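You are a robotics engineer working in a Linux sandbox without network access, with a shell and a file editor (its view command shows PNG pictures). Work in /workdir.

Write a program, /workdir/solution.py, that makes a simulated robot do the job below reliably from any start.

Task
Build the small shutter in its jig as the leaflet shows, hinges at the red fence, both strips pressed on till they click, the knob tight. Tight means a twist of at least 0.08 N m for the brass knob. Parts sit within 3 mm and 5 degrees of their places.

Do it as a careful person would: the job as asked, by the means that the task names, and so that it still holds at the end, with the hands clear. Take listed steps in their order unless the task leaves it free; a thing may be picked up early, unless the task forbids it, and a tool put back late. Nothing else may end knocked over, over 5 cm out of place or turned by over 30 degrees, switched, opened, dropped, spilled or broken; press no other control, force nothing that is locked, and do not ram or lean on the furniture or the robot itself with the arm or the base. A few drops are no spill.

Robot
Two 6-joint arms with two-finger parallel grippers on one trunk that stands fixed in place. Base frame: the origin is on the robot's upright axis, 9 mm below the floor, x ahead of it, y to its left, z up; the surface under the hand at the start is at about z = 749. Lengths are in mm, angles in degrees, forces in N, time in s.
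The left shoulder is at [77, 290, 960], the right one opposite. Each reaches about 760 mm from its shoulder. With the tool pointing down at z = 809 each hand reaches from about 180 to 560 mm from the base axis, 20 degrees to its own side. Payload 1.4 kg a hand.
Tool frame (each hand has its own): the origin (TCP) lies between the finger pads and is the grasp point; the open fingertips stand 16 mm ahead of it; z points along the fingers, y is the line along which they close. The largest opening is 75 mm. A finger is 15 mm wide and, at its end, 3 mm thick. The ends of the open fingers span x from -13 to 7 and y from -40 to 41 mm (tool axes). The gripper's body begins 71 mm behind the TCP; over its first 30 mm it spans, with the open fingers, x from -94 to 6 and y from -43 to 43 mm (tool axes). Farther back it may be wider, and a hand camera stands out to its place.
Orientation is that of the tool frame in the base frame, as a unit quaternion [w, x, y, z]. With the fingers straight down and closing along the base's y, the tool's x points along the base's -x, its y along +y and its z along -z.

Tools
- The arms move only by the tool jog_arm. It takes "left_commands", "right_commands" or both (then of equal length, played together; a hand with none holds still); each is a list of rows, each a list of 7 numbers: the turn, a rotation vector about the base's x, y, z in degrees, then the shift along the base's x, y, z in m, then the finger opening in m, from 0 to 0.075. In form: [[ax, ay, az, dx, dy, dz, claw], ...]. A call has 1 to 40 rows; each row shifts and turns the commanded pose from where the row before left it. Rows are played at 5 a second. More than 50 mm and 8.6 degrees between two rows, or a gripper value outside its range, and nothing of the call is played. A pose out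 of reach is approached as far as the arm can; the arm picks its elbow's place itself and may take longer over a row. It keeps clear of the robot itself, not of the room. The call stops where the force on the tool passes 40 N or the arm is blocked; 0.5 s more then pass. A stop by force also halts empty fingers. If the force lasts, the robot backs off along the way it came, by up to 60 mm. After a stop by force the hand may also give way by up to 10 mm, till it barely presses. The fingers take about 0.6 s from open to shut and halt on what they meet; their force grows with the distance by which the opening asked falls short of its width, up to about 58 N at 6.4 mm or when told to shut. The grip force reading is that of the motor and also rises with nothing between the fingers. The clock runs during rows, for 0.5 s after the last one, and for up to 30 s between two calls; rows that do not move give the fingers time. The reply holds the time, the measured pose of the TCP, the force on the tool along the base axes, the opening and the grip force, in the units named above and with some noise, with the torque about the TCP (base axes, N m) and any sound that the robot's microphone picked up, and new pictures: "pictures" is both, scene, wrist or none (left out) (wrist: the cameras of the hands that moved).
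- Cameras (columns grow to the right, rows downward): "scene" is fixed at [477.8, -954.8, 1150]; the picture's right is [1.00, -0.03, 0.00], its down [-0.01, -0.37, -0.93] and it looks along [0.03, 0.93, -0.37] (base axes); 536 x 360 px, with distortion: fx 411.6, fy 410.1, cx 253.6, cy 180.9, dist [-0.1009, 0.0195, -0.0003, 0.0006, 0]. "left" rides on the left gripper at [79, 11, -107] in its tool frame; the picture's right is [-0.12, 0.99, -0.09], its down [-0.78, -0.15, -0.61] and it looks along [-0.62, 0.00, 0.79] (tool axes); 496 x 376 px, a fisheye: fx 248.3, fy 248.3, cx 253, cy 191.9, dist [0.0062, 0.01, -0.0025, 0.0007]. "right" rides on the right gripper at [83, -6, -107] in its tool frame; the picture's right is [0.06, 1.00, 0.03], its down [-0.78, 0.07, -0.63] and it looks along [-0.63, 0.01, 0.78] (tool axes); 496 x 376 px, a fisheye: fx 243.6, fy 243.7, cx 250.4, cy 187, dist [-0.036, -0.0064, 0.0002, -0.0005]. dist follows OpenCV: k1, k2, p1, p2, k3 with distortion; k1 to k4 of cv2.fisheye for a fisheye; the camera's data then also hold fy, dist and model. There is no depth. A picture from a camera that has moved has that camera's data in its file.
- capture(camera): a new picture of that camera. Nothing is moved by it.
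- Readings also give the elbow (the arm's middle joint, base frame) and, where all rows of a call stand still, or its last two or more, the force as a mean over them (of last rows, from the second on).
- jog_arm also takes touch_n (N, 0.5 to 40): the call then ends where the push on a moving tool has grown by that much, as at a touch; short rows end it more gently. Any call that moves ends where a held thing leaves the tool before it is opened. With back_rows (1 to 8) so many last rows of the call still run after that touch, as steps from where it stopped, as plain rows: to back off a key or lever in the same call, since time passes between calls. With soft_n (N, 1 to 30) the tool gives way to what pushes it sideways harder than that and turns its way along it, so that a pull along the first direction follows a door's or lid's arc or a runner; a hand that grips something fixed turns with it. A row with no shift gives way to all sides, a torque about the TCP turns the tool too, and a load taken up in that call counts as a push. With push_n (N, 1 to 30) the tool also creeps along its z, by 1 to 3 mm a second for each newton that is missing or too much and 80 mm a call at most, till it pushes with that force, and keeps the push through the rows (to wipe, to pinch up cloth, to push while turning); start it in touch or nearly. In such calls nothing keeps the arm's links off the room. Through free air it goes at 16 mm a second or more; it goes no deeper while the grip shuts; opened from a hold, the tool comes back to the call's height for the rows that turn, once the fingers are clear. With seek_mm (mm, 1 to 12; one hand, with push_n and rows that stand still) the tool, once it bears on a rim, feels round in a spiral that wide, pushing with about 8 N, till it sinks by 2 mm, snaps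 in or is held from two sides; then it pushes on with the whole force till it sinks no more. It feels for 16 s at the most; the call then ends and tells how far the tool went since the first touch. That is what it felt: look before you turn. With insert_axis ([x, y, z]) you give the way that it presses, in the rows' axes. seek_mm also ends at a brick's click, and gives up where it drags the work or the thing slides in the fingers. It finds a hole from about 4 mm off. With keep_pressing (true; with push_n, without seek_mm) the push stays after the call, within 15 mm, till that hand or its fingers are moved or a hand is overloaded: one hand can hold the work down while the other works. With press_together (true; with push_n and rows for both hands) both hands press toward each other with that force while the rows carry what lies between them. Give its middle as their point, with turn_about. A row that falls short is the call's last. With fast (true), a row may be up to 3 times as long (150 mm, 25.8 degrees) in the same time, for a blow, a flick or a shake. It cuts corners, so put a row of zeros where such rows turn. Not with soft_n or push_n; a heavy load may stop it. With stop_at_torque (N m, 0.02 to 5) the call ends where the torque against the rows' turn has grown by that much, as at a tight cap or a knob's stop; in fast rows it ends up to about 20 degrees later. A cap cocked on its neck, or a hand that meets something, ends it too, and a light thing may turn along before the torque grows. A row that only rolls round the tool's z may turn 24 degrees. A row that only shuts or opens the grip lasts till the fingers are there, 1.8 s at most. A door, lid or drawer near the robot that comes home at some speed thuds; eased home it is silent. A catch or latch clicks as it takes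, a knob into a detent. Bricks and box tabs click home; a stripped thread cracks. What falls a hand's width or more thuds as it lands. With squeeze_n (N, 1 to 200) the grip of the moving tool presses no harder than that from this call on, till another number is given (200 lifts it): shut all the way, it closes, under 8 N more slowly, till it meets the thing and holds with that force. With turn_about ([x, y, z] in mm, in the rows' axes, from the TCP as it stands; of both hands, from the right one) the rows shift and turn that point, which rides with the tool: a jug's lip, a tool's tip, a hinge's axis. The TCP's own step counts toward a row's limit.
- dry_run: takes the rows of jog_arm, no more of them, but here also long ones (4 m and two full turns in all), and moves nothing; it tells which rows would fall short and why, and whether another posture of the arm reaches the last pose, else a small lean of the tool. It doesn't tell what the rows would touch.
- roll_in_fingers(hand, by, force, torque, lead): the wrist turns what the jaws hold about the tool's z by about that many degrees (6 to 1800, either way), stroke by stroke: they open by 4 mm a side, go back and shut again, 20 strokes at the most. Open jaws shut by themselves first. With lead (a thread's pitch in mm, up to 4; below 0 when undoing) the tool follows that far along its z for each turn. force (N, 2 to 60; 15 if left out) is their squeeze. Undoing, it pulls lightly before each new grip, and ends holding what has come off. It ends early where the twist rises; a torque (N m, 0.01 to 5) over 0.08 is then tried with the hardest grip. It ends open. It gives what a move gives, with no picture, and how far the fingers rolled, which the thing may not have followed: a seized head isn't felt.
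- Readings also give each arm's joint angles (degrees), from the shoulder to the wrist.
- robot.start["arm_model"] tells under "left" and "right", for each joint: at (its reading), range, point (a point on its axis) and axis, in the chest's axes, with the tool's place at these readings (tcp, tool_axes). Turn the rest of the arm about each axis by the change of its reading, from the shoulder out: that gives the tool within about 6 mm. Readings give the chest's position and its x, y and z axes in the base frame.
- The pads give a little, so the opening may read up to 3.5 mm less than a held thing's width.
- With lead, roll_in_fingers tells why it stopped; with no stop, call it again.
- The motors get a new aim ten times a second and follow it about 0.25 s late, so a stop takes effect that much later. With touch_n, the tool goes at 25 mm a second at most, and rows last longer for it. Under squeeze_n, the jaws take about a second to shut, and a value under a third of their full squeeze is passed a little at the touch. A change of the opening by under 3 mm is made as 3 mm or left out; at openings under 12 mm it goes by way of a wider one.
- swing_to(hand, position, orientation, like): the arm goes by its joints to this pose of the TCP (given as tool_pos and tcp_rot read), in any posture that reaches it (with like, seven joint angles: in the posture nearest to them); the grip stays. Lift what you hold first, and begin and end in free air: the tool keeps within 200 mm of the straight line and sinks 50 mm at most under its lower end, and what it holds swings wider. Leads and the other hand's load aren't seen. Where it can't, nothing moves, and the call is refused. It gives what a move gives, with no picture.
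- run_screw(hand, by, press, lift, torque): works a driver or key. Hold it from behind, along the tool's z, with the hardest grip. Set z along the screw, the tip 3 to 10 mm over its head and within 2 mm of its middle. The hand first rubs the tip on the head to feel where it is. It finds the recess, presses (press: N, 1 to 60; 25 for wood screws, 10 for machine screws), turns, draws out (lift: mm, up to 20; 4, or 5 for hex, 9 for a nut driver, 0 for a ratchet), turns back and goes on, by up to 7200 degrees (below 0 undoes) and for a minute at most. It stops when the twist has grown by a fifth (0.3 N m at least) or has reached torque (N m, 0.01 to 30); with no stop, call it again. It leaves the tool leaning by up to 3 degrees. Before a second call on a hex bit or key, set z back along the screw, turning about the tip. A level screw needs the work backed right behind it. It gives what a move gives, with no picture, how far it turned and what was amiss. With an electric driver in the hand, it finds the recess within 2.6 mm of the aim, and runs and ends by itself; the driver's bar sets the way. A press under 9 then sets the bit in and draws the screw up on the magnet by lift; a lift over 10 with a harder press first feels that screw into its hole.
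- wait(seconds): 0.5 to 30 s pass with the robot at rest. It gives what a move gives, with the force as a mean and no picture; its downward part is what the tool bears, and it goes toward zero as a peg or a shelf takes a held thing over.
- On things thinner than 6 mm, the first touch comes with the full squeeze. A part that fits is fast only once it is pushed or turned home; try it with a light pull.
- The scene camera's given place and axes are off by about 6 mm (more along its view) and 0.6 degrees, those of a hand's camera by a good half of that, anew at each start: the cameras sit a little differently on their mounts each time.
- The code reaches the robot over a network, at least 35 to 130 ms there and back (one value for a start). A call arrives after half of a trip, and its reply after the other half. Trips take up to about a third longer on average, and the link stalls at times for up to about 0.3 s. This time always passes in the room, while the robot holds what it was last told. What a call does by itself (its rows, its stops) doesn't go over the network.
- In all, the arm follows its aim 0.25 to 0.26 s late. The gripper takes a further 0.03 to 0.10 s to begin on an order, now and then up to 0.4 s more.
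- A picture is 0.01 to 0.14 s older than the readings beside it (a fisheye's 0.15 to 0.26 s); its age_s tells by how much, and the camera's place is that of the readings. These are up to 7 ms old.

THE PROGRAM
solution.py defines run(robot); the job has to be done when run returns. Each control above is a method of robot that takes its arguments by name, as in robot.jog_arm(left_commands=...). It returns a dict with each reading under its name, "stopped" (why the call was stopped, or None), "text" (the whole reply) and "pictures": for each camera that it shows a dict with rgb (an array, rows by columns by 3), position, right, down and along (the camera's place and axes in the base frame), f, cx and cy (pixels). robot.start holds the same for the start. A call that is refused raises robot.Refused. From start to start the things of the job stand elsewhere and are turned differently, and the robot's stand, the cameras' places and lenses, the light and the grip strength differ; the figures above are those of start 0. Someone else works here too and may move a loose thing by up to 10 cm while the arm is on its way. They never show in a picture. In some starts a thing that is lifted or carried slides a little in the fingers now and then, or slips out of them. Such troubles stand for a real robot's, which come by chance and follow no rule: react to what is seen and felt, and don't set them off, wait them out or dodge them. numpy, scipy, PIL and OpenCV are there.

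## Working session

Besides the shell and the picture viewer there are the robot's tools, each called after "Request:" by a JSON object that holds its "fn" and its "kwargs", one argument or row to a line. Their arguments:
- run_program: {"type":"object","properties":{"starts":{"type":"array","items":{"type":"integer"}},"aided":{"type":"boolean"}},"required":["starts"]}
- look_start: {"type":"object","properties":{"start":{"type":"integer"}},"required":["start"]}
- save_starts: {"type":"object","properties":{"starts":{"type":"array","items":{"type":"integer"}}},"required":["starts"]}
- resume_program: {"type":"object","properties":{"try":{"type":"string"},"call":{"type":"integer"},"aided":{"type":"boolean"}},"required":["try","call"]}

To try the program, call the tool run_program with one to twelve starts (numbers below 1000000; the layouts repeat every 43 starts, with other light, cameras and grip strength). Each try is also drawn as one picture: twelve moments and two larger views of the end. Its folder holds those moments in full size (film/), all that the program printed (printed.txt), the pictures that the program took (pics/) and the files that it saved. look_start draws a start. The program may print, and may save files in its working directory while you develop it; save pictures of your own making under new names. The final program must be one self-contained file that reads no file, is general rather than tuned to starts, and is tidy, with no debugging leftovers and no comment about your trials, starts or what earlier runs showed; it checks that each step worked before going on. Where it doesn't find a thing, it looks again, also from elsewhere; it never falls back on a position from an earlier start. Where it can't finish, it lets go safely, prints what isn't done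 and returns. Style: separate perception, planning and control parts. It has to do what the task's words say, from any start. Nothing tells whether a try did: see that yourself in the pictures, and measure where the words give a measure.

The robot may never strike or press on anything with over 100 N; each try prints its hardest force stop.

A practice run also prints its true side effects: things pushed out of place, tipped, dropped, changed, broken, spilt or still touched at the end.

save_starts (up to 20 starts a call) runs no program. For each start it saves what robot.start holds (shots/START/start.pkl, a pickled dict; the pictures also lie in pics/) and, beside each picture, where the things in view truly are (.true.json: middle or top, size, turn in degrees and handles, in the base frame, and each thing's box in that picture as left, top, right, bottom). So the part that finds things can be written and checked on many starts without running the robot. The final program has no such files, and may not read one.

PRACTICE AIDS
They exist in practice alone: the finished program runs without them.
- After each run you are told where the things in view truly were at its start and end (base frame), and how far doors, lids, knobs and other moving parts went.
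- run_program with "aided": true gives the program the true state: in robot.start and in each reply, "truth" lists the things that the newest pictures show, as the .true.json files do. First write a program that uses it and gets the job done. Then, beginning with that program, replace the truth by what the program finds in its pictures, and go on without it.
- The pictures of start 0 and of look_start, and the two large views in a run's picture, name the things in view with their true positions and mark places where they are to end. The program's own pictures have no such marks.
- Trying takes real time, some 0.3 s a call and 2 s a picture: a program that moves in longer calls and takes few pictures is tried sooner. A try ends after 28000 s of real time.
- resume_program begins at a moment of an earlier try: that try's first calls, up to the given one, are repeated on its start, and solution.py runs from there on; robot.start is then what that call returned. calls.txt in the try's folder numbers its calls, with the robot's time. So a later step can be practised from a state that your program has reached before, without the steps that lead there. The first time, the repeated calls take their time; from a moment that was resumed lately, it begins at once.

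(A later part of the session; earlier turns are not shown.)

```bash
cd /workdir && ls -la . src tools exp runs && wc -l src/* && cat src/a_geometry.py
```

```text
.:
total 352
drwxr-xr-x 10 agent agent   4096 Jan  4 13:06 .
drwxr-xr-x 22 root  root    4096 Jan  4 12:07 ..
-rw-r--r--  1 agent agent  92980 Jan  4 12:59 camerr.pkl
drwxr-xr-x  2 agent agent   4096 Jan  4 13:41 exp
-rw-r--r--  1 agent agent 119302 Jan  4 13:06 layouts.pkl
drwxr-xr-x  2 agent agent   4096 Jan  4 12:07 pics
drwxr-xr-x 29 agent agent   4096 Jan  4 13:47 runs
drwxr-xr-x 50 agent agent   4096 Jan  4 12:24 shots
-rw-r--r--  1 agent agent  98182 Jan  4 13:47 solution.py
drwxr-xr-x  2 agent agent   4096 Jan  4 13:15 src
drwxr-xr-x  3 agent agent   4096 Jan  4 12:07 start0
drwxr-xr-x  2 agent agent   4096 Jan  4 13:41 tools
drwxr-xr-x  2 agent agent   4096 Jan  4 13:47 view

exp:
total 28
drwxr-xr-x  2 agent agent 4096 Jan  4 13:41 .
drwxr-xr-x 10 agent agent 4096 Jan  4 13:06 ..
-rw-r--r--  1 agent agent  483 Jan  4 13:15 a.py
-rw-r--r--  1 agent agent 1799 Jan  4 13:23 b.py
-rw-r--r--  1 agent agent 1778 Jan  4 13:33 c.py
-rw-r--r--  1 agent agent  646 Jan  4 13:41 d.py
-rw-r--r--  1 agent agent  217 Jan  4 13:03 survey.py

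runs:
total 116
drwxr-xr-x 29 agent agent 4096 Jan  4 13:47 .
drwxr-xr-x 10 agent agent 4096 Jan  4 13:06 ..
drwxr-xr-x  4 agent agent 4096 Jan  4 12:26 004_start0
drwxr-xr-x  4 agent agent 4096 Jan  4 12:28 005_start7
drwxr-xr-x  4 agent agent 4096 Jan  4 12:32 006_start50
drwxr-xr-x  4 agent agent 4096 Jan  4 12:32 006_start7
drwxr-xr-x  4 agent agent 4096 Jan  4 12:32 006_start93
drwxr-xr-x  4 agent agent 4096 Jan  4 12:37 007_start50
drwxr-xr-x  4 agent agent 4096 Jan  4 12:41 008_start0
drwxr-xr-x  4 agent agent 4096 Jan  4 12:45 009_start0
drwxr-xr-x  4 agent agent 4096 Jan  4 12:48 010_start15
drwxr-xr-x  4 agent agent 4096 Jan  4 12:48 010_start17
drwxr-xr-x  4 agent agent 4096 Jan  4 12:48 010_start18
drwxr-xr-x  4 agent agent 4096 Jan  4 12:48 010_start2
drwxr-xr-x  4 agent agent 4096 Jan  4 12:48 010_start22
drwxr-xr-x  4 agent agent 4096 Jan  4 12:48 010_start29
drwxr-xr-x  4 agent agent 4096 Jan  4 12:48 010_start30
drwxr-xr-x  4 agent agent 4096 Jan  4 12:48 010_start4
drwxr-xr-x  4 agent agent 4096 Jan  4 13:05 011_start1
drwxr-xr-x  4 agent agent 4096 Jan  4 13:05 011_start3
drwxr-xr-x  4 agent agent 4096 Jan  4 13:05 011_start5
drwxr-xr-x  4 agent agent 4096 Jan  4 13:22 012_start16
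drwxr-xr-x  4 agent agent 4096 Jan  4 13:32 013_start16
drwxr-xr-x  4 agent agent 4096 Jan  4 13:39 014_start126
drwxr-xr-x  4 agent agent 4096 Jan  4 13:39 014_start40
drwxr-xr-x  4 agent agent 4096 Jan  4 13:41 014_start83
drwxr-xr-x  4 agent agent 4096 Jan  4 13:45 015_start16
drwxr-xr-x  4 agent agent 4096 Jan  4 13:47 016_start16
drwxr-xr-x  4 agent agent 4096 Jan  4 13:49 017_start16

src:
total 120
drwxr-xr-x  2 agent agent  4096 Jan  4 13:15 .
drwxr-xr-x 10 agent agent  4096 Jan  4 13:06 ..
-rw-r--r--  1 agent agent 16199 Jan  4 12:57 a_geometry.py
-rw-r--r--  1 agent agent 24852 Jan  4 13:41 b_perception.py
-rw-r--r--  1 agent agent 12297 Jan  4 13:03 c_finder.py
-rw-r--r--  1 agent agent  8278 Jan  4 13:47 d_planning.py
-rw-r--r--  1 agent agent 13773 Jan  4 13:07 e_transfer.py
-rw-r--r--  1 agent agent  6255 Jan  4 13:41 f_control.py
-rw-r--r--  1 agent agent  4928 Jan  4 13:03 g_survey.py
-rw-r--r--  1 agent agent  7471 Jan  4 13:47 h_handling.py

tools:
total 80
drwxr-xr-x  2 agent agent 4096 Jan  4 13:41 .
drwxr-xr-x 10 agent agent 4096 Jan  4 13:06 ..
-rw-r--r--  1 agent agent 5346 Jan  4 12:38 ba.py
-rw-r--r--  1 agent agent 3865 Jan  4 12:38 ba1.py
-rw-r--r--  1 agent agent 2803 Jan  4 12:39 ba2.py
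-rw-r--r--  1 agent agent  736 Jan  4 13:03 build.py
-rw-r--r--  1 agent agent 1114 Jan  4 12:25 cam.py
-rw-r--r--  1 agent agent 3796 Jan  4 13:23 dev.py
-rw-r--r--  1 agent agent 3481 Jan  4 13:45 devhooks.py
-rw-r--r--  1 agent agent  433 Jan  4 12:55 ed.py
-rw-r--r--  1 agent agent 4253 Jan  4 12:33 explib.py
-rw-r--r--  1 agent agent 2971 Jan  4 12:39 kin.py
-rw-r--r--  1 agent agent 1678 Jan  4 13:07 lay.py
-rw-r--r--  1 agent agent 1693 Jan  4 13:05 mklayouts.py
-rw-r--r--  1 agent agent 1059 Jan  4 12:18 mont.py
-rw-r--r--  1 agent agent  572 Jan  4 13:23 ov.py
-rw-r--r--  1 agent agent 1090 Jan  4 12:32 plot.py
-rw-r--r--  1 agent agent  324 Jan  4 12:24 truth.py
  370 src/a_geometry.py
  470 src/b_perception.py
  224 src/c_finder.py
  158 src/d_planning.py
  245 src/e_transfer.py
  118 src/f_control.py
  105 src/g_survey.py
  146 src/h_handling.py
 1836 total
"""Builds the small shutter in its jig: stiles, cross rails, slats, strips, knob.

Parts of this file: geometry, perception, planning, control, and the job itself.
Lengths are in mm and angles in degrees. A pose is a 4 x 4 matrix, a twist is a shift and a rotation vector.
"""
import itertools
from types import SimpleNamespace

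import cv2
import numpy as np
from scipy.spatial import ConvexHull
from scipy.spatial.transform import Rotation

HANDS = ('left', 'right')
OTHER = {'left': 'right', 'right': 'left'}
OPEN = 75.0

# ======================================================================================================================
# Geometry: poses, the arms' kinematics and the shapes of things
# ======================================================================================================================


def shift(x=0.0, y=0.0, z=0.0):
    x, y, z = np.broadcast_arrays(x, y, z)
    pose = np.zeros(x.shape + (4, 4)) + np.eye(4)
    pose[..., 0, 3], pose[..., 1, 3], pose[..., 2, 3] = x, y, z
    return pose


def turn(axis, angle):
    angle = np.radians(angle)
    i, j = {'x': (1, 2), 'y': (2, 0), 'z': (0, 1)}[axis]
    pose = np.zeros(np.shape(angle) + (4, 4)) + np.eye(4)
    pose[..., i, i] = pose[..., j, j] = np.cos(angle)
    pose[..., j, i] = np.sin(angle)
    pose[..., i, j] = -pose[..., j, i]
    return pose


def inv(pose):
    return np.linalg.inv(pose)


def norm(vectors):
    return np.linalg.norm(vectors, axis=-1)


def unit(vectors):
    return vectors / (norm(vectors)[..., None] + 1e-12)


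def apply(pose, points):
    return np.asarray(points) @ pose[:3, :3].T + pose[:3, 3]


def from_twist(twist):
    pose = shift(*twist[:3])
    pose[:3, :3] = Rotation.from_rotvec(twist[3:], degrees=True).as_matrix()
    return pose


def to_twist(pose):
    return np.r_[pose[:3, 3], Rotation.from_matrix(pose[:3, :3]).as_rotvec(degrees=True)]


def adjoint(pose):
    """Carries a twist from a frame into that frame's parent."""
    matrix = np.zeros((6, 6))
    matrix[:3, :3] = matrix[3:, 3:] = pose[:3, :3]
    matrix[:3, 3:] = np.radians(np.cross(pose[:3, 3], pose[:3, :3].T).T)
    return matrix


SHOULDER = {'left': np.array([60.0, 300.0, 959.8]), 'right': np.array([60.0, -300.0, 959.8])}
SHOULDER_OUT, UPPER_ARM, FOREARM, ELBOW_OUT, WRIST = 20.0, 264.0, 245.0, 60.0, 73.7
TOOL = np.array([44.0, 0.0, 166.4])
JOINT_AXES = 'zyyyxz'
LINKS = [shift(SHOULDER_OUT), shift(z=UPPER_ARM), shift(-ELBOW_OUT, 0, FOREARM), shift(z=WRIST), shift(), shift(*TOOL)]
JOINT_LOW = np.array([-100.0, -40.0, 22.0, -83.0, -83.0, -113.0])
JOINT_HIGH = np.array([100.0, 110.0, 138.0, 83.0, 83.0, 113.0])


def joint_frames(hand, joints):
    """The frames of the six joints and, last, of the tool."""
    frames = [shift(*SHOULDER[hand])]
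    for k, axis in enumerate(JOINT_AXES):
        frames.append(frames[-1] @ turn(axis, joints[..., k]) @ LINKS[k])
    return frames


def forward(hand, joints):
    return joint_frames(hand, np.asarray(joints, float))[-1]


def backward(hand, tool):
    """Joint angles for one or many tool poses; NaN where the arm is too short."""
    wrist = tool[..., :3, 3] - tool[..., :3, :3] @ TOOL - SHOULDER[hand]
    swing = np.arctan2(wrist[..., 1], wrist[..., 0])
    axes = turn('z', -np.degrees(swing)) @ tool
    pitch = np.arctan2(axes[..., 0, 2], axes[..., 2, 2]) % (2 * np.pi)
    out = norm(wrist[..., :2]) - SHOULDER_OUT - WRIST * np.sin(pitch)
    up = wrist[..., 2] - WRIST * np.cos(pitch)
    lower = np.hypot(FOREARM, ELBOW_OUT)
    cosine = (out ** 2 + up ** 2 - UPPER_ARM ** 2 - lower ** 2) / (2 * UPPER_ARM * lower)
    bend = np.arccos(np.where(np.abs(cosine) <= 1, cosine, np.nan))
    lift = np.arctan2(out, up) - np.arctan2(lower * np.sin(bend), UPPER_ARM + lower * cosine)
    elbow = bend + np.arctan2(ELBOW_OUT, FOREARM)
    side = np.arcsin(np.clip(-axes[..., 1, 2], -1, 1))
    roll = np.arctan2(axes[..., 1, 0], axes[..., 1, 1])
    return np.degrees(np.stack([swing, lift, elbow, pitch - lift - elbow, side, roll], -1))


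def joint_room(joints):
    """Degrees left to the nearest joint limit; below zero for a posture that the arm can't take."""
    return np.nan_to_num(np.minimum(joints - JOINT_LOW, JOINT_HIGH - joints).min(-1), nan=-99.0)


def joint_twists(frames):
    """The twist in the base frame that one degree of each joint makes."""
    return np.array([adjoint(frame)[:, 3 + 'xyz'.index(axis)] for frame, axis in zip(frames, JOINT_AXES)]).T


def weight_torques(frames):
    """Roughly the torque in N m that the arm's own weight puts on each joint."""
    at = np.array([frame[:3, 3] for frame in frames])
    centres = np.vstack([(at[1:4] + at[2:5]) / 2, apply(frames[6], [[-44, 0, -136], [-30, 0, -90]])])
    weights = 9.81e-3 * np.array([1.2, 1.0, 0.45, 0.4, 0.8])
    torques = np.zeros(6)
    for k in range(1, 6):
        lever = weights[k - 1:] @ (centres[k - 1:] - at[k])
        torques[k] = frames[k][:2, 'xyz'.index(JOINT_AXES[k])] @ [-lever[1], lever[0]]
    return torques


WOOD, GREEN, RED, BRASS, STEEL, PAPER, DARK = range(7)
LIGHTNESS = np.array([0.0, 0.15, -0.3, 0.0, 0.0, 0.3, -1.5])
COOLNESS = np.array([-0.4, 0.12, -1.0, -0.6, 0.0, -0.03, 0.0])


class Shape:
    """A union of convex pieces, with sample points along the edges that a camera can see."""

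    def __init__(self, half=(0, 0, 0)):
        self.half = np.array(half, float)
        self.corners, self.faces, self.material, self.creased, self.samples = [], [], [], [], []

    def hull(self, corners, material, creased=True):
        corners = np.array(list(corners), float)
        self.corners.append(corners)
        self.faces.append(np.unique(ConvexHull(corners).equations.round(5), axis=0))
        self.material.append(material)
        self.creased.append(creased)

    def box(self, xs, ys, zs, material, creased=True):
        self.hull(itertools.product(xs, ys, zs), material, creased)

    def line(self, start, end, radius=0.0, material=-1):
        """Sample rows: point, tangent, radius of a rounded edge, material to one side (for holes), length."""
        start, end = np.array(start, float), np.array(end, float)
        length = norm(end - start)
        count = max(1, int(length / np.clip(length / 8, 3, 7)))
        points = start + np.outer((np.arange(count) + 0.5) / count, end - start)
        return np.c_[points, np.tile([*unit(end - start), radius, material, length], (count, 1))]

    def rounded(self, start, end, radius):
        self.samples += [self.line(start, end, radius), self.line(end, start, radius)]

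    def rod(self, start, end, radius, material, outlined=True):
        across = np.linalg.svd([np.subtract(end, start)])[2][1:]
        ring = radius * turn('z', np.arange(8) * 45.0)[:, :2, 0] @ across
        self.hull(np.vstack([ring + start, ring + end]), material, creased=False)
        if outlined:
            self.rounded(start, end, radius)

    def hole(self, x, radius):
        for ring, z in itertools.product(turn('z', np.arange(10) * 36.0), (0, 2 * self.half[2])):
            tangent = ring[:3, 1] if z else -ring[:3, 1]
            self.samples.append([[*(ring[:3, 0] * radius + [x, 0, z]), *-tangent, 0, DARK, 2 * radius]])

    def finish(self):
        """Finds the creases and puts the origin in the middle of the main body."""
        most = max(len(faces) for faces in self.faces)
        self.planes = np.array([np.resize(faces, (most, 4)) for faces in self.faces], np.float32)
        for corners, faces in itertools.compress(zip(self.corners, self.faces), self.creased):
            for one, two in itertools.combinations(faces, 2):
                ends = corners[np.abs(np.c_[corners, np.ones(len(corners))] @ np.c_[one, two]).max(1) < 0.01]
                if len(ends) == 2:
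                    rows = self.line(*ends)
                    for a, b in ((one[:3], two[:3]), (two[:3], one[:3])):
                        beyond = 0.3 * unit(b - (a @ b) * a) - 0.03 * a
                        rows = rows[self.distance(rows[:, :3] + beyond) > 0]
                    self.samples.append(rows)
        middle = np.array([0, 0, self.half[2]])
        self.samples = np.vstack(self.samples)
        self.samples[:, :3] -= middle
        self.corners = [corners - middle for corners in self.corners]
        self.planes[..., 3] += self.planes[..., :3] @ middle
        self.material = np.array(self.material)
        self.points = np.vstack(self.corners + [self.samples[:, :3]])
        self.low, self.high = self.points.min(0), self.points.max(0)
        return self

    def distance(self, points):
        """Signed distance of points from the shape, a little short near corners."""
        return (self.planes[..., :3] @ points.T.astype(np.float32) + self.planes[..., 3:]).max(1).min(0)

    def cast(self, origin, rays):
        """Which of the rays hit the shape, how far along, on which piece and on a face with which normal."""
        rays = np.where(rays == 0, 1e-9, rays)
        ends = (np.array([self.low, self.high]) - origin)[:, None] / rays
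        index = np.flatnonzero(np.maximum(ends.min(0).max(1), 0) < ends.max(0).min(1))
        rate = self.planes[..., :3] @ rays[index].T.astype(np.float32) + np.float32(1e-12)
        along = -(self.planes @ np.r_[origin, 1]).astype(np.float32)[..., None] / rate
        entries = np.where(rate < 0, along, -np.inf)
        entry = entries.max(1)
        entry[(entry < 0) | (entry > np.where(rate > 0, along, np.inf).min(1))] = np.inf
        hit = np.flatnonzero(np.isfinite(entry.min(0)))
        piece = entry.argmin(0)[hit]
        return index[hit], entry[piece, hit], piece, self.planes[piece, entries[piece, :, hit].argmax(1), :3]


# The kit at its nominal size. Long parts lie along their x. The jig's y points to the red fence.
JIG_FLOOR, JIG_RIM = 10.0, 19.8
STILE_Y, STILE_TOP, LAP_TOP, DOWEL_X, DOWEL_TOP, STUD_TOP = 81.4, 29.8, 14.2, 138.65, 35.7, 45.5
SLOT_MOUTHS = -90.85 + 28.11 * np.arange(8)
SLOT_LEAN = 28.0
RACK_PITCH, RACK_FLOOR, REST_TOP = 30.2, 5.7, 13.0


def stile_shape(hinged):
    shape = Shape((155, 15.5, STILE_TOP / 2))
    inner = -1 if hinged else 1
    slotted = (6.7 * inner, 15.5 * inner)
    shape.box((-122.1, 122.1), (-15.5 * inner, slotted[0]), (0, STILE_TOP), GREEN)
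    shape.box((-122.1, 122.1), slotted, (0, 3.5), GREEN)
    slope = np.tan(np.radians(SLOT_LEAN))
    walls = [[(-122.1, 3.5), (-122.1, STILE_TOP)]]
    for mouth, side in itertools.product(SLOT_MOUTHS, (-1, 1)):
        walls.append([(mouth + side * width - slope * depth, STILE_TOP - depth)
                      for width, depth in ((5.3, 0), (3.25, 5.5), (3.25, STILE_TOP - 3.5))])
    walls.append([(122.1, 3.5), (122.1, STILE_TOP)])
    for left, right in zip(walls[::2], walls[1::2]):
        shape.hull([(x, y, z) for x, z in left + right for y in slotted], GREEN)
    for end in (-1, 1):
        shape.box((122.1 * end, 155 * end), (-15.5, 15.5), (0, LAP_TOP), GREEN)
        shape.rod((DOWEL_X * end, 0, LAP_TOP), (DOWEL_X * end, 0, DOWEL_TOP - 1), 3.8, WOOD)
        if hinged:
            shape.rod((62 * end, 18.5, 27), (103 * end, 18.5, 27), 3.0, BRASS, outlined=False)
            shape.box((62 * end, 103 * end), (15, 17), (12, 30.3), BRASS, creased=False)
    if not hinged:
        shape.rod((0, 0, STILE_TOP), (0, 0, STUD_TOP), 2.5, STEEL, outlined=False)
    return shape.finish()


def bar_shape(half, holes):
    shape = Shape(half)
    shape.box((-half[0], half[0]), (-half[1], half[1]), (0, 2 * half[2]), GREEN)
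    for x, radius in holes:
        shape.hole(x, radius)
    return shape.finish()


def slat_shape():
    shape = Shape((73.6, 2.5, 14))
    arc = [(2.5 * np.cos(a), 11.5 + 2.5 * np.sin(a)) for a in np.radians([0, 40, 75, 105, 140, 180])]
    section = [(y, 14 + z) for y, z in arc] + [(-y, 14 - z) for y, z in arc]
    shape.hull([(x, y, z) for x in (-73.6, 73.6) for y, z in section], GREEN, creased=False)
    for z in (2.5, 25.5):
        shape.rounded((-73.6, 0, z), (73.6, 0, z), 2.5)
    for x, (one, two) in itertools.product((-73.6, 73.6), zip(section, np.roll(section, 1, 0))):
        shape.samples.append(shape.line((x, *one), (x, *two)))
    return shape.finish()


def knob_shape():
    shape = Shape((13.5, 13.5, 13))
    ring = turn('z', np.arange(12) * 30.0)[:, :3, 0]
    shape.hull(np.vstack([ring * r + [0, 0, z] for r, z in ((9, 16.6), (12.6, 18.5), (13.6, 21), (12.6, 23.5), (9, 25.4), (3, 26))]), BRASS, creased=False)
    shape.rod((0, 0, 0), (0, 0, 17), 9.0, BRASS)
    for spoke in turn('z', np.arange(24) * 15.0):
        shape.rounded(*apply(spoke, [[9, -0.5, 21], [9, 0.5, 21]]), 4.5)
    return shape.finish()


def jig_shape():
    shape = Shape((167.2, 109, 0))
    shape.box((-167.2, 167.2), (-109, 109), (0, JIG_FLOOR), WOOD)
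    fence = [(0, JIG_FLOOR), (0, JIG_RIM - 3), (2.9, JIG_RIM), (11.6, JIG_RIM), (11.6, JIG_FLOOR)]
    for side in (-1, 1):
        shape.hull([(x, side * (97.4 + d), z) for x in (-167.2, 167.2) for d, z in fence], RED if side > 0 else WOOD)
        shape.hull([(side * (155.6 + d), y, z) for y in (-97.4, 97.4) for d, z in fence], WOOD)
        shape.hull([(side * x, end * (65.5 - d), z) for x in (125.8, 151.3) for end in (-1, 1) for d, z in fence[:3]],
                   WOOD)
    return shape.finish()


def stand_shape(half, floor, bars, top):
    """A plate with two bars across the parts that it carries."""
    shape = Shape((*half, 0))
    shape.box((-half[0], half[0]), (-half[1], half[1]), (0, floor), WOOD)
    for side in (-1, 1):
        shape.box(np.multiply(bars, side), (-half[1], half[1]), (floor, top), WOOD)
    return shape.finish()


def leaflet_shape(half_width):
    """The leaning card and its prop; the origin is the middle of its foot."""
    shape = Shape((half_width, 0, 0))
    profile = np.array([(0, 0), (0.58, 1.28), (0.93, 0)]) * half_width
    shape.hull([(x, y, z) for x in (-half_width, half_width) for y, z in profile], PAPER)
    return shape.finish()


FINGER_OUTLINE = np.array([(6.4, 23.1, -50.5), (6.1, 14.85, -29.8), (5.9, 7.6, -11.9), (5.8, 2.75, 15.7),
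                           (4.6, 0.6, 16.4), (-5.55, 0.4, 16.1), (-18.2, 0.37, 1.85), (-45, 2.1, -28.15)])
FINGERTIP = 16.0


def finger_shape(side):
    """One finger in tool axes, with its pad at y = 0."""
    shape = Shape()
    levels = [(FINGERTIP, -5.7, 3), (-12, -31, 7.6), (-29, -50, 15), (-40, -95, 20), (-52, -95, 24), (-71, -95, 26)]
    for pair in zip(levels, levels[1:]):
        shape.hull([(x, y * side, z) for z, back, thick in pair for x in (back, 6) for y in (0, thick)], DARK)
    return shape.finish()


def palm_shape():
    """The gripper's body and its camera, in the tool frame."""
    shape = Shape()
    shape.box((-95, 9), (-45, 45), (-90, -56), DARK)
    shape.box((-76, -12), (-32, 32), (-200, -90), DARK)
    shape.box((-12, 70), (-10, 10), (-116, -100), DARK)
    shape.box((66, 100), (-24, 24), (-124, -92), DARK)
    return shape.finish()


def link_shape(xs, ys, zs):
    shape = Shape()
    shape.box(xs, ys, zs, DARK)
    return shape.finish()


SHAPES = {
    'hinged stile': stile_shape(True),
    'studded stile': stile_shape(False),
    'cross rail': bar_shape((96.9, 15.75, 7.55), [(-STILE_Y, 4.1), (STILE_Y, 4.1)]),
    'two-hole strip': bar_shape((155, 15.5, 3.5), [(-DOWEL_X, 4.1), (DOWEL_X, 4.1)]),
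    'three-hole strip': bar_shape((155, 15.5, 3.5), [(-DOWEL_X, 4.1), (DOWEL_X, 4.1), (0, 3.2)]),
    'slat': slat_shape(),
    'knob': knob_shape(),
    'jig': jig_shape(),
    'rack': stand_shape((48.5, 118), RACK_FLOOR, (35, 48.5), 16.5),
    'rest': stand_shape((114, 57), 4, (105, 114), REST_TOP),
    'leaflet': leaflet_shape(230),
}
FINGERS = {side: finger_shape(side) for side in (-1, 1)}
PALM = palm_shape()
WRIST_MOTORS = link_shape((-92, 35), (-36, 36), (-105, 35))
FOREARM_TUBE = link_shape((-32, 32), (-35, 35), (-FOREARM - 30, 30))
CHEST = link_shape((-100, 135), (-410, 410), (870, 925))


def hand_bodies(tool, gap):
    return [(FINGERS[side], tool @ shift(y=side * gap / 2)) for side in (-1, 1)] + [(PALM, tool)]


def arm_bodies(frames, gap):
    """The shapes and poses of a hand and of the links behind it."""
    return hand_bodies(frames[6], gap) + [(WRIST_MOTORS, frames[4]), (FOREARM_TUBE, frames[3])]
```

```bash
cd /workdir && cat src/b_perception.py
```

```text
# ======================================================================================================================
# Perception: pictures, one filter for the places of things and the errors of the arms, and finding things
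# ======================================================================================================================


def read_joints(hand, reply):
    """The joint angles of a reply in this file's convention, sharpened by the tool position read with them."""
    joints = np.array(reply[hand + '_joint angles'], float)[[0, 1, 3, 4, 5, 6]] - [0, 0, 0, 0, 90, 0]
    if hand == 'left':
        joints[[0, 4, 5]] *= -1
    frames = joint_frames(hand, joints)
    at = frames[6][:3, 3]
    rates = (adjoint(shift(*-at)) @ joint_twists(frames))[:3]
    return joints + rates.T @ np.linalg.solve(rates @ rates.T + 8 * np.eye(3), reply[hand + '_tool_pos'] - at)


def resample(image, pixels, order=cv2.INTER_LINEAR):
    """The image at a two-dimensional array of pixel positions."""
    return cv2.remap(image, pixels.astype(np.float32), None, order)


class Lens:
    def __init__(self, picture):
        self.focal = np.array([picture['f'], picture.get('fy', picture['f'])])
        self.centre = np.array([picture['cx'], picture['cy']])
        self.bend = np.r_[picture['dist'][::-1], 1]
        self.size = picture['rgb'].shape[:2]

    def project(self, points):
        radius = np.hypot(points[..., 0], points[..., 1]) + 1e-9
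        angle = np.minimum(np.arctan2(radius, points[..., 2]), 1.6)
        return points[..., :2] * (angle * np.polyval(self.bend, angle ** 2) / radius)[..., None] * self.focal + self.centre

    def clear_field(self, bodies):
        """The pixels inside the lens's circle that none of the bodies (posed in the camera frame) covers."""
        covered = np.ones(self.size, np.uint8)
        cv2.circle(covered, np.int32(self.centre), self.size[1] // 2 - 5, 0, -1)
        for shape, pose in bodies:
            for corners in shape.corners:
                ends = apply(pose, corners)
                points = np.linspace(ends[:, None], ends[None], 7).reshape(-1, 3)
                points = points[unit(points)[:, 2] > 0.25]
                if len(points) > 2 and norm(ends).min() > 35:
                    cv2.fillConvexPoly(covered, cv2.convexHull(np.int32(self.project(points).round())), 1)
        covered[[0, -1]] = 1
        return 1 - cv2.dilate(covered, np.ones((7, 7), np.uint8))


class View:
    """A picture of a hand camera, with the posture of both arms when it was taken."""

    def __init__(self, hand, picture, joints, gaps):
        self.hand, self.joints, self.gaps, self.picture = hand, joints, gaps, picture
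        red, green, blue = cv2.split(cv2.GaussianBlur(picture['rgb'].astype(np.float32), (0, 0), 0.7) + 12)
        light = 0.3 * red + 0.59 * green + 0.11 * blue
        self.tones = cv2.merge([np.log(light), np.log(green * blue) / 2 - np.log(red), light, (green + blue) / 2 - red])
        self.blueness = np.log(blue / green)
        self.clear = None

    def slopes(self, blur):
        """Steps of lightness and coolness, indexed by tone, row, column and direction."""
        soft = cv2.GaussianBlur(self.tones[..., :2], (0, 0), blur)
        steps = np.stack([cv2.Sobel(soft, -1, 1, 0), cv2.Sobel(soft, -1, 0, 1)], -1) * (2.5 * blur / 8)
        return np.ascontiguousarray(steps.transpose(2, 0, 1, 3))

    def steps_across(self, edges, pixels, reach=6.0):
        """For each edge sample, where the picture steps along its normal in the expected sense, and how strongly."""
        offsets = np.arange(-reach - 1, reach + 1.01, 0.5)
        line = pixels[:, None] + offsets[:, None] * edges.normal[:, None]
        along = edges.normal[:, None, ::-1] * [1.1, -1.1]
        profile = sum(resample(self.tones, line + k * along, cv2.INTER_CUBIC) for k in (-1, 0, 1)) / 3
        change = profile[:, 2:] - profile[:, :-2]
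        size = np.hypot(change[..., 2], change[..., 3])
        before, here, after = size[:, :-2], size[:, 1:-1], size[:, 2:]
        expected = change[np.arange(len(pixels)), 1:-1, edges.tone] * edges.sense[:, None]
        strength = np.minimum(here / (profile[:, 2:-2, 2].clip(0) + 30), 0.15)
        strength *= (here > before) & (here >= after) & ((expected > 0.025) | (edges.sense[:, None] == 0)) & (strength > 0.02)
        fraction = (after - before) / np.maximum(2 * here - before - after, 1e-6)
        return offsets[2:-2] + 0.25 * fraction.clip(-1, 1), strength


class Node:
    """A frame whose pose in its parent is estimated by the scene's filter."""

    def __init__(self, scene, parent, local, spread):
        self.scene, self.parent, self.local = scene, parent, local
        self.block = scene.enrol(self, spread)

    @property
    def pose(self):
        return self.parent.pose @ self.local if self.parent else self.local

    def own_twists(self):
        return adjoint(self.pose)

    def twists(self):
        """How this frame moves in the base frame with each number of the filter's state."""
        matrix = self.parent.twists() if self.parent else np.zeros((6, len(self.scene.doubt)))
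        matrix[:, self.block] = self.own_twists()
        return matrix

    def nudge(self, change):
        self.local = self.local @ from_twist(change)


class Thing(Node):
    def __init__(self, scene, kind):
        super().__init__(scene, scene.table, np.eye(4), np.zeros(6))
        self.kind, self.shape, self.found = kind, SHAPES[kind], False

    @property
    def half(self):
        return self.shape.half * self.scene.scale

    def body(self, pose=None):
        return self.shape, (self.pose if pose is None else pose) @ np.diag([self.scene.scale] * 3 + [1])


class Tool(Node):
    """Where a hand truly is: each joint has a fixed offset, sags under weight and has some play."""
    PLAY = 0.12

    def __init__(self, scene, hand):
        self.hand, self.joints, self.gap, self.cache = hand, np.zeros(6), OPEN, (None, None, None)
        shoulder = Node(scene, None, shift(*SHOULDER[hand]), [1.5, 1.5, 1.5, 0.5, 0.5, 0.1])
        super().__init__(scene, shoulder, np.r_[np.zeros(6), 0, 0.03, 0.03, 0.5, 0.4, 0, np.zeros(6)],
                         [0.6, 0.6, 0.8, 1.5, 1.5, 1.5, 0, 0.06, 0.08, 0.3, 0.3, 0.3] + [self.PLAY] * 6)

    def errors(self, joints):
        return self.local[:6] + self.local[6:12] * weight_torques(joint_frames(self.hand, joints)) + self.local[12:]

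    def frames_at(self, joints):
        mount = self.parent.pose @ shift(*-SHOULDER[self.hand])
        return [mount @ frame for frame in joint_frames(self.hand, joints + self.errors(joints))]

    def roughly_for(self, poses):
        return backward(self.hand, shift(*SHOULDER[self.hand]) @ inv(self.parent.pose) @ poses) - self.local[:6]

    def joints_for(self, pose):
        """The readings at which the tool truly has this pose."""
        true = self.roughly_for(pose) + self.local[:6]
        return true - self.errors(true - self.errors(true))

    @property
    def frames(self):
        if self.cache[0] is not self.joints or self.cache[1] is not self.local:
            self.cache = self.joints, self.local, self.frames_at(self.joints)
        return self.cache[2]

    @property
    def pose(self):
        return self.frames[6]

    def bodies(self):
        return arm_bodies(self.frames, self.gap)

    def own_twists(self):
        twists = joint_twists(self.frames)
        return np.c_[twists, twists * weight_torques(self.frames), twists]

    def nudge(self, change):
        self.local = self.local + change

    def follow(self, joints, gap):
        """Takes new readings; what was known about the play fades as the joints move."""
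        keep = np.exp(-np.abs(joints - self.joints) / 15 - norm(joints - self.joints) / 100)
        play = np.arange(self.block.stop - 6, self.block.stop)
        self.joints, self.gap, self.local = joints, gap, self.local * np.r_[np.ones(12), keep]
        doubt = self.scene.doubt
        doubt[play] *= keep[:, None]
        doubt[:, play] *= keep
        doubt[play, play] += (1 - keep ** 2) * self.PLAY ** 2


class Match:
    """How many samples of a thing's long and of its short edges were in view, and how many of them were seen."""

    def __init__(self, counts=(0, 0, 0, 0)):
        self.counts = np.array(counts, float)
        self.long, self.long_seen, self.short, self.short_seen = counts
        self.total, self.seen = self.long + self.short, self.long_seen + self.short_seen
        self.share = self.seen / max(self.total, 1)
        self.score = self.seen - 0.45 * self.total

    def __add__(self, other):
        return Match(self.counts + other.counts)


class Scene:
    """All that is believed about the bench and the arms, with one covariance; its first number is the kit's size."""

    def __init__(self, start):
        self.scale, self.doubt, self.nodes = 1.0, np.array([[0.025 ** 2]]), []
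        self.random = np.random.default_rng(0)
        self.table = Node(self, None, shift(z=740.0), [0, 0, 9, 0, 0, 0])
        self.tools, self.cameras, self.lenses, self.grey = {}, {}, {}, dict.fromkeys(HANDS, 0.0)
        for hand in HANDS:
            picture = start['pictures'][hand]
            tool = self.tools[hand] = Tool(self, hand)
            tool.joints = read_joints(hand, start)
            given = shift(*picture['position'])
            given[:3, :3] = Rotation.from_matrix(np.c_[picture['right'], picture['down'], picture['along']]).as_matrix()
            self.cameras[hand] = Node(self, tool, inv(forward(hand, tool.joints)) @ given, [2.5, 2.5, 3.5, .2, .2, .2])
            self.lenses[hand] = Lens(picture)
        self.things = [Thing(self, kind) for kind in list(SHAPES) + ['cross rail'] + ['slat'] * 7]
        self.jig = self.all('jig')[0]

    def all(self, *kinds):
        return [thing for thing in self.things if thing.kind.endswith(kinds)]

    def known(self):
        return [thing for thing in self.things if thing.found]

    # ---- the filter

    def enrol(self, node, spread):
        block = slice(len(self.doubt), len(self.doubt) + len(spread))
        self.doubt = np.pad(self.doubt, (0, len(spread)))
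        self.doubt[block, block] = np.diag(np.square(spread))
        self.nodes.append(node)
        return block

    def nudge(self, change):
        self.scale += change[0]
        for node in self.nodes:
            if change[node.block].any():
                node.nudge(change[node.block])

    def save(self):
        return self.scale, self.doubt.copy(), [dict(vars(node)) for node in self.nodes]

    def restore(self, saved):
        self.scale, self.doubt = saved[0], saved[1].copy()
        for node, fields in zip(self.nodes, saved[2]):
            vars(node).update(fields)

    def put(self, thing, parent, local, spread):
        """Believes a thing to be at this pose in its parent; the spread is given along the thing's own axes."""
        thing.parent, thing.local, thing.found = parent, local, True
        grows = local[:3, 3] * ([0, 0, 1] if parent is self.table else isinstance(parent, Thing))
        relation = np.zeros((6, len(self.doubt)))
        relation[:3, 0] = grows @ local[:3, :3] / self.scale
        self.relate(thing, relation)
        self.loosen(thing, spread)

    def relate(self, thing, relation):
        self.doubt[thing.block] = relation @ self.doubt
        self.doubt[:, thing.block] = self.doubt @ relation.T

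    def loosen(self, thing, spread, frame=None):
        """Allows that a thing has moved by about this much, along its own axes or those of the given frame."""
        motion = np.diag(spread) if frame is None else adjoint(inv(thing.pose) @ frame) * spread
        self.doubt[thing.block, thing.block] += motion @ motion.T

    def attach(self, thing, parent):
        """Lets a thing ride with another parent from where it is."""
        self.relate(thing, adjoint(inv(thing.pose)) @ (thing.twists() - parent.twists()))
        thing.parent, thing.local = parent, inv(parent.pose) @ thing.pose

    def relabel(self, thing, symmetry):
        """Describes a thing by another of its frames that look alike."""
        self.relate(thing, adjoint(inv(symmetry)) @ np.eye(len(self.doubt))[thing.block])
        thing.local = thing.local @ symmetry

    def spread(self, thing, other):
        """The standard deviation of a thing's pose against another frame, along the thing's axes."""
        relation = adjoint(inv(thing.pose)) @ (thing.twists() - other.twists())
        return np.sqrt(np.abs(np.diag(relation @ self.doubt @ relation.T)))

    def constrain(self, thing, parent, local, spread):
        """Takes in that a thing must be about at this pose in the given frame."""
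        relation = adjoint(inv(thing.pose)) @ (thing.twists() - parent.twists())
        gain = self.doubt @ relation.T @ inv(relation @ self.doubt @ relation.T + np.diag(np.square(spread)))
        self.nudge(gain @ to_twist(inv(thing.pose) @ parent.pose @ local))
        self.doubt -= gain @ relation @ self.doubt

    # ---- what a picture should show

    def enter(self, view):
        """Sets the arms as they were for this view and gives the pose of its camera."""
        for hand in HANDS:
            self.tools[hand].follow(view.joints[hand], view.gaps[hand])
        camera = self.cameras[view.hand].pose
        if view.clear is None:
            bodies = self.tools[view.hand].bodies()[:3] + self.tools[OTHER[view.hand]].bodies() + [(CHEST, shift())]
            view.clear = self.lenses[view.hand].clear_field([(shape, inv(camera) @ pose) for shape, pose in bodies])
        return camera

    def cast(self, origin, rays):
        """What each ray meets first: how far along, which material and the normal there."""
        depth = (self.table.pose[2, 3] - origin[2]) / np.minimum(rays[:, 2], -1e-6)
        material, normal = np.full(len(rays), WOOD), np.tile([0.0, 0, 1], (len(rays), 1))
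        for thing in self.known():
            shape, pose = thing.body()
            back = inv(pose)
            index, along, piece, facing = shape.cast(apply(back, origin), rays @ back[:3, :3].T)
            nearer = along < depth[index]
            index = index[nearer]
            depth[index], material[index] = along[nearer], shape.material[piece[nearer]]
            normal[index] = unit(facing[nearer] @ pose[:3, :3].T)
        return depth, material, normal

    def edges_at(self, hand, points, tangents):
        """Pixels and pixel normals of edge points in the camera frame, and how the pixels move with a twist there."""
        lens = self.lenses[hand]
        pixels = lens.project(points)
        slide = np.stack([lens.project(points + step) - pixels for step in 0.01 * np.eye(3)], -1) * 100
        direction = np.einsum('nij,nj->ni', slide, tangents)
        spin = np.radians(np.cross(points[:, None], slide))
        return pixels, unit(direction)[:, ::-1] * [-1, 1], np.concatenate([slide, spin], -1)

    def outline(self, view, things, short=True):
        """The samples of the things' edges that should show in a view, and the step in tone to expect at each."""
        camera = self.enter(view)
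        eye, rows = camera[:3, 3], []
        for number, thing in enumerate(things):
            pose, samples = inv(camera) @ thing.pose, thing.shape.samples
            rows.append(np.c_[apply(pose, samples[:, :3] * self.scale), samples[:, 3:6] @ pose[:3, :3].T,
                              samples[:, 6:], samples[:, :3] @ pose[:3, :3].T, np.full(len(samples), number)])
        rows = np.vstack(rows)
        across = np.cross(rows[:, 3:6], unit(rows[:, :3]))
        rows[:, :3] += self.scale * rows[:, 6:7] * unit(across)
        in_view = resample(view.clear, self.lenses[view.hand].project(rows[:, None, :3]), cv2.INTER_NEAREST)[:, 0]
        rows = rows[(in_view > 0) & (norm(across) > 0.3) & (norm(rows[:, :3]) < 620) & (short | (rows[:, 8] > 40))]
        rays = rows[:, :3] @ camera[:3, :3].T
        rows = rows[(1 - self.cast(eye, rays)[0]) * norm(rays) < 0.8 + rows[:, 6]]

        points, count = rows[:, :3], len(rows)
        pixels, normal, motion = self.edges_at(view.hand, points, rows[:, 3:6])
        aside = unit(np.cross(rows[:, 3:6], points))
        aside *= 2.2 / np.einsum('ni,nij,nj->n', normal, motion[..., :3], aside)[:, None]
        rays = np.vstack([points - aside, points + aside]) @ camera[:3, :3].T
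        depth, material, facing = self.cast(eye, rays)
        away = (depth[:, None] * rays).reshape(2, count, 3) - points @ camera[:3, :3].T
        material, facing = material.reshape(2, count), facing.reshape(2, count, 3)
        adjoins = (np.abs((away * facing).sum(-1)) < 0.2 + rows[:, 6] + (rows[:, 8] < 2.5)) & (norm(away) < 25)
        is_hole = rows[:, 7] >= 0
        material[1, is_hole & (material[1] == GREEN)] = DARK
        light = LIGHTNESS[material] + 0.7 * facing[..., 2].clip(0) - 0.25 * ~adjoins
        lighter, cooler = light[1] - light[0], COOLNESS[material[1]] - COOLNESS[material[0]]
        tone = (np.abs(cooler) > 0.3).astype(int)
        step = np.where(tone, cooler, lighter)
        in_front = ~adjoins & (depth.reshape(2, count) < 1) & (facing[..., 2] < 0.99)
        shiny = (material == BRASS).sum(0) == 1
        use = adjoins.any(0) & ((np.abs(step) > 0.17) | shiny) & ~in_front.any(0) & (material != BRASS).any(0)
        tone[shiny], step[shiny] = 0, 0
        use &= ~((rows[:, 6] > 0) & adjoins.all(0) & (material[0] == material[1]))

        owner = rows[:, 12].astype(int)
        moves = np.zeros((count, 2, 6 * len(things) + 2))
        for number in range(len(things)):
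            moves[owner == number, :, 6 * number:6 * number + 6] = motion[owner == number]
        moves[..., -2] = np.einsum('nij,nj->ni', motion[..., :3], rows[:, 9:12])
        moves[..., -1] = normal * -np.sign(lighter)[:, None]
        return SimpleNamespace(pixels=pixels[use], normal=normal[use], moves=moves[use], tone=tone[use],
                               sense=np.sign(step[use]), owner=owner[use], short=rows[use, 8] < 40,
                               trust=np.where((adjoins & (facing[..., 2] > 0.9) & (material != WOOD)).any(0), 1, 0.4)[use])

    # ---- fitting it to the picture

    def align_roughly(self, view, edges, prior):
        """Searches the uncertain directions at random, on blurred pictures, for the best overlay of the edges."""
        values, vectors = np.linalg.eigh(prior)
        root = vectors * np.sqrt(values.clip(0))
        some = self.random.permutation(len(edges.pixels))[:350]
        moves = edges.moves[some] @ root
        normal = edges.normal[some]
        if np.percentile(norm(np.einsum('ni,nik->nk', normal, moves)), 97) < 1.5:
            return np.zeros(len(prior))
        modes = np.linalg.svd(moves.reshape(-1, len(prior)), full_matrices=False)[2][:6]
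        moves, sense = moves @ modes.T, edges.sense[some, None]
        mean, scatter, limit = np.zeros(len(modes)), 1.5 * np.eye(len(modes)), np.array(view.clear.shape[::-1]) - 1
        for blur, count in ((3.5, 900), (2.5, 400), (1.7, 300), (1.2, 200), (1.0, 200)):
            tries = np.vstack([mean, 0 * mean, self.random.multivariate_normal(mean, scatter, count)])
            u, v = np.clip(edges.pixels[some, :, None] + moves @ tries.T + 0.5, 0, limit[:, None]).astype(int).swapaxes(0, 1)
            steps = np.einsum('nti,ni->nt', view.slopes(blur)[edges.tone[some, None], v, u], normal)
            steps = np.where(sense, steps * sense, np.abs(steps))
            fit = np.where(view.clear[v, u], np.tanh(steps.clip(0) / 0.25), 0.3) * (1 + edges.tone[some, None])
            best = tries[np.argsort(0.004 * norm(tries) ** 2 - fit.mean(0))[:count // 25]]
            mean, scatter = best[:3].mean(0), 1.2 * np.cov(best.T) + 0.1 * scatter
        return root @ modes.T @ best[0]

    @staticmethod
    def align_finely(view, edges, prior, drawn_at, guess):
        """Robust least squares on the edges. Gives their information, its vector and which samples were seen."""
        rates = np.einsum('ni,nik->nk', edges.normal, edges.moves)
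        offsets, strength = view.steps_across(edges, edges.pixels + edges.moves @ (guess - drawn_at))
        offsets += (rates @ guess)[:, None]
        every = np.arange(len(rates))
        for width in (2.5, 2.0, 1.5, 1.2, 1.0, 0.8, 0.8):
            miss = offsets - (rates @ guess)[:, None]
            choice = (strength * np.exp(-0.5 * (miss / (width + 0.5)) ** 2)).argmax(1)
            miss = np.where(strength[every, choice] > 0, miss[every, choice], 99)
            weight = edges.trust * (strength[every, choice] / 0.1).clip(0, 1) / (1 + (miss / width) ** 2) ** 2
            seen = np.exp(-(miss / 1.2) ** 4)
            if width < 1:
                weight *= (np.bincount(edges.owner, seen) > 0.35 * np.bincount(edges.owner) + 2)[edges.owner]
            weighted = rates.T * weight / (0.7 * width) ** 2
            information, vector = weighted @ rates, weighted @ offsets[every, choice]
            guess = prior @ np.linalg.solve(np.eye(len(prior)) + information @ prior, vector)
        return information, vector, seen

    def absorb(self, view, draw, relation, noise):
        """One filter update from the edges that draw() predicts; relation ties their motion to the state."""
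        prior = relation @ self.doubt @ relation.T + noise
        change = np.zeros(len(self.doubt))
        for attempt in range(3):
            edges = draw()
            if len(edges.pixels) < 6:
                self.nudge(-change)
                return edges, np.zeros(len(edges.pixels))
            drawn_at = relation @ change
            guess = drawn_at if attempt else self.align_roughly(view, edges, prior)
            information, vector, seen = self.align_finely(view, edges, prior, drawn_at, guess)
            gain = self.doubt @ relation.T @ inv(np.eye(len(prior)) + information @ prior)
            self.nudge(gain @ vector - change)
            change = gain @ vector
            if np.abs(edges.moves @ (relation @ change - drawn_at)).max() < 2.5:
                break
        self.doubt -= gain @ information @ relation @ self.doubt
        self.doubt = (self.doubt + self.doubt.T) / 2
        return edges, seen

    def track(self, view, things, short=True):
        """Corrects the belief by the outlines of these things in a view, and tells how well each matched."""
        camera = self.enter(view)
        size = 6 * len(things) + 2
        relation, noise = np.zeros((size, len(self.doubt))), np.zeros((size, size))
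        relation[-2, 0], noise[-1, -1] = 1, 0.25 ** 2
        camera_twists = self.cameras[view.hand].twists()
        for number, thing in enumerate(things):
            block = slice(6 * number, 6 * number + 6)
            relation[block] = adjoint(inv(camera)) @ (thing.twists() - camera_twists)
            seen_as = inv(camera) @ thing.pose
            blur = (0.1 + norm(seen_as[:3, 3]) / 1500) * MODEL_ROUGHNESS.get(thing.kind, 1)
            motion = adjoint(seen_as) * blur * np.r_[1, 1, 1, 40 / thing.half[[1, 0, 0]].clip(12)]
            noise[block, block] = motion @ motion.T
        edges, seen = self.absorb(view, lambda: self.outline(view, things, short), relation, noise)
        matches = {}
        for number, thing in enumerate(things):
            long, short = (edges.owner == number) & ~edges.short, (edges.owner == number) & edges.short
            matches[thing] = Match((long.sum(), seen[long].sum(), short.sum(), seen[short].sum()))
        return matches

    def calibrate_mount(self, view):
        """Finds where the camera sits on the hand from the outline of the open fingers."""
        self.enter(view)
        camera, half_gap = self.cameras[view.hand], view.gaps[view.hand] / 2
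        rows = np.vstack([Shape().line(a, b) for a, b in zip(FINGER_OUTLINE, FINGER_OUTLINE[1:])])
        points, tangents = rows[:, :3] + [0, half_gap, 0], rows[:, 3:6]
        points, tangents = np.r_[points, points * [1, -1, 1]], np.r_[tangents, tangents * [-1, 1, -1]]
        ones = np.ones(len(points), int)

        def draw():
            back = inv(camera.local)
            pixels, normal, moves = self.edges_at(view.hand, apply(back, points), tangents @ back[:3, :3].T)
            return SimpleNamespace(pixels=pixels, normal=normal, moves=moves, tone=0 * ones, sense=ones,
                                   owner=0 * ones, trust=2 * ones)

        view.clear = np.ones_like(view.clear)
        self.absorb(view, draw, -np.eye(len(self.doubt))[camera.block], np.diag([0.02, 0.02, 0.1, 0, 0, 0]))
        view.clear = None
        on_fingers = [(6, y, z) for y in range(-30, 31, 10) for z in (-74, -78, -82)]
        self.grey[view.hand] = self.lenses[view.hand].project(apply(inv(camera.local), on_fingers))


MODEL_ROUGHNESS = {'jig': 2, 'knob': 3, 'rack': 6}
FITTINGS = ('jig', 'rack', 'rest', 'leaflet')
```

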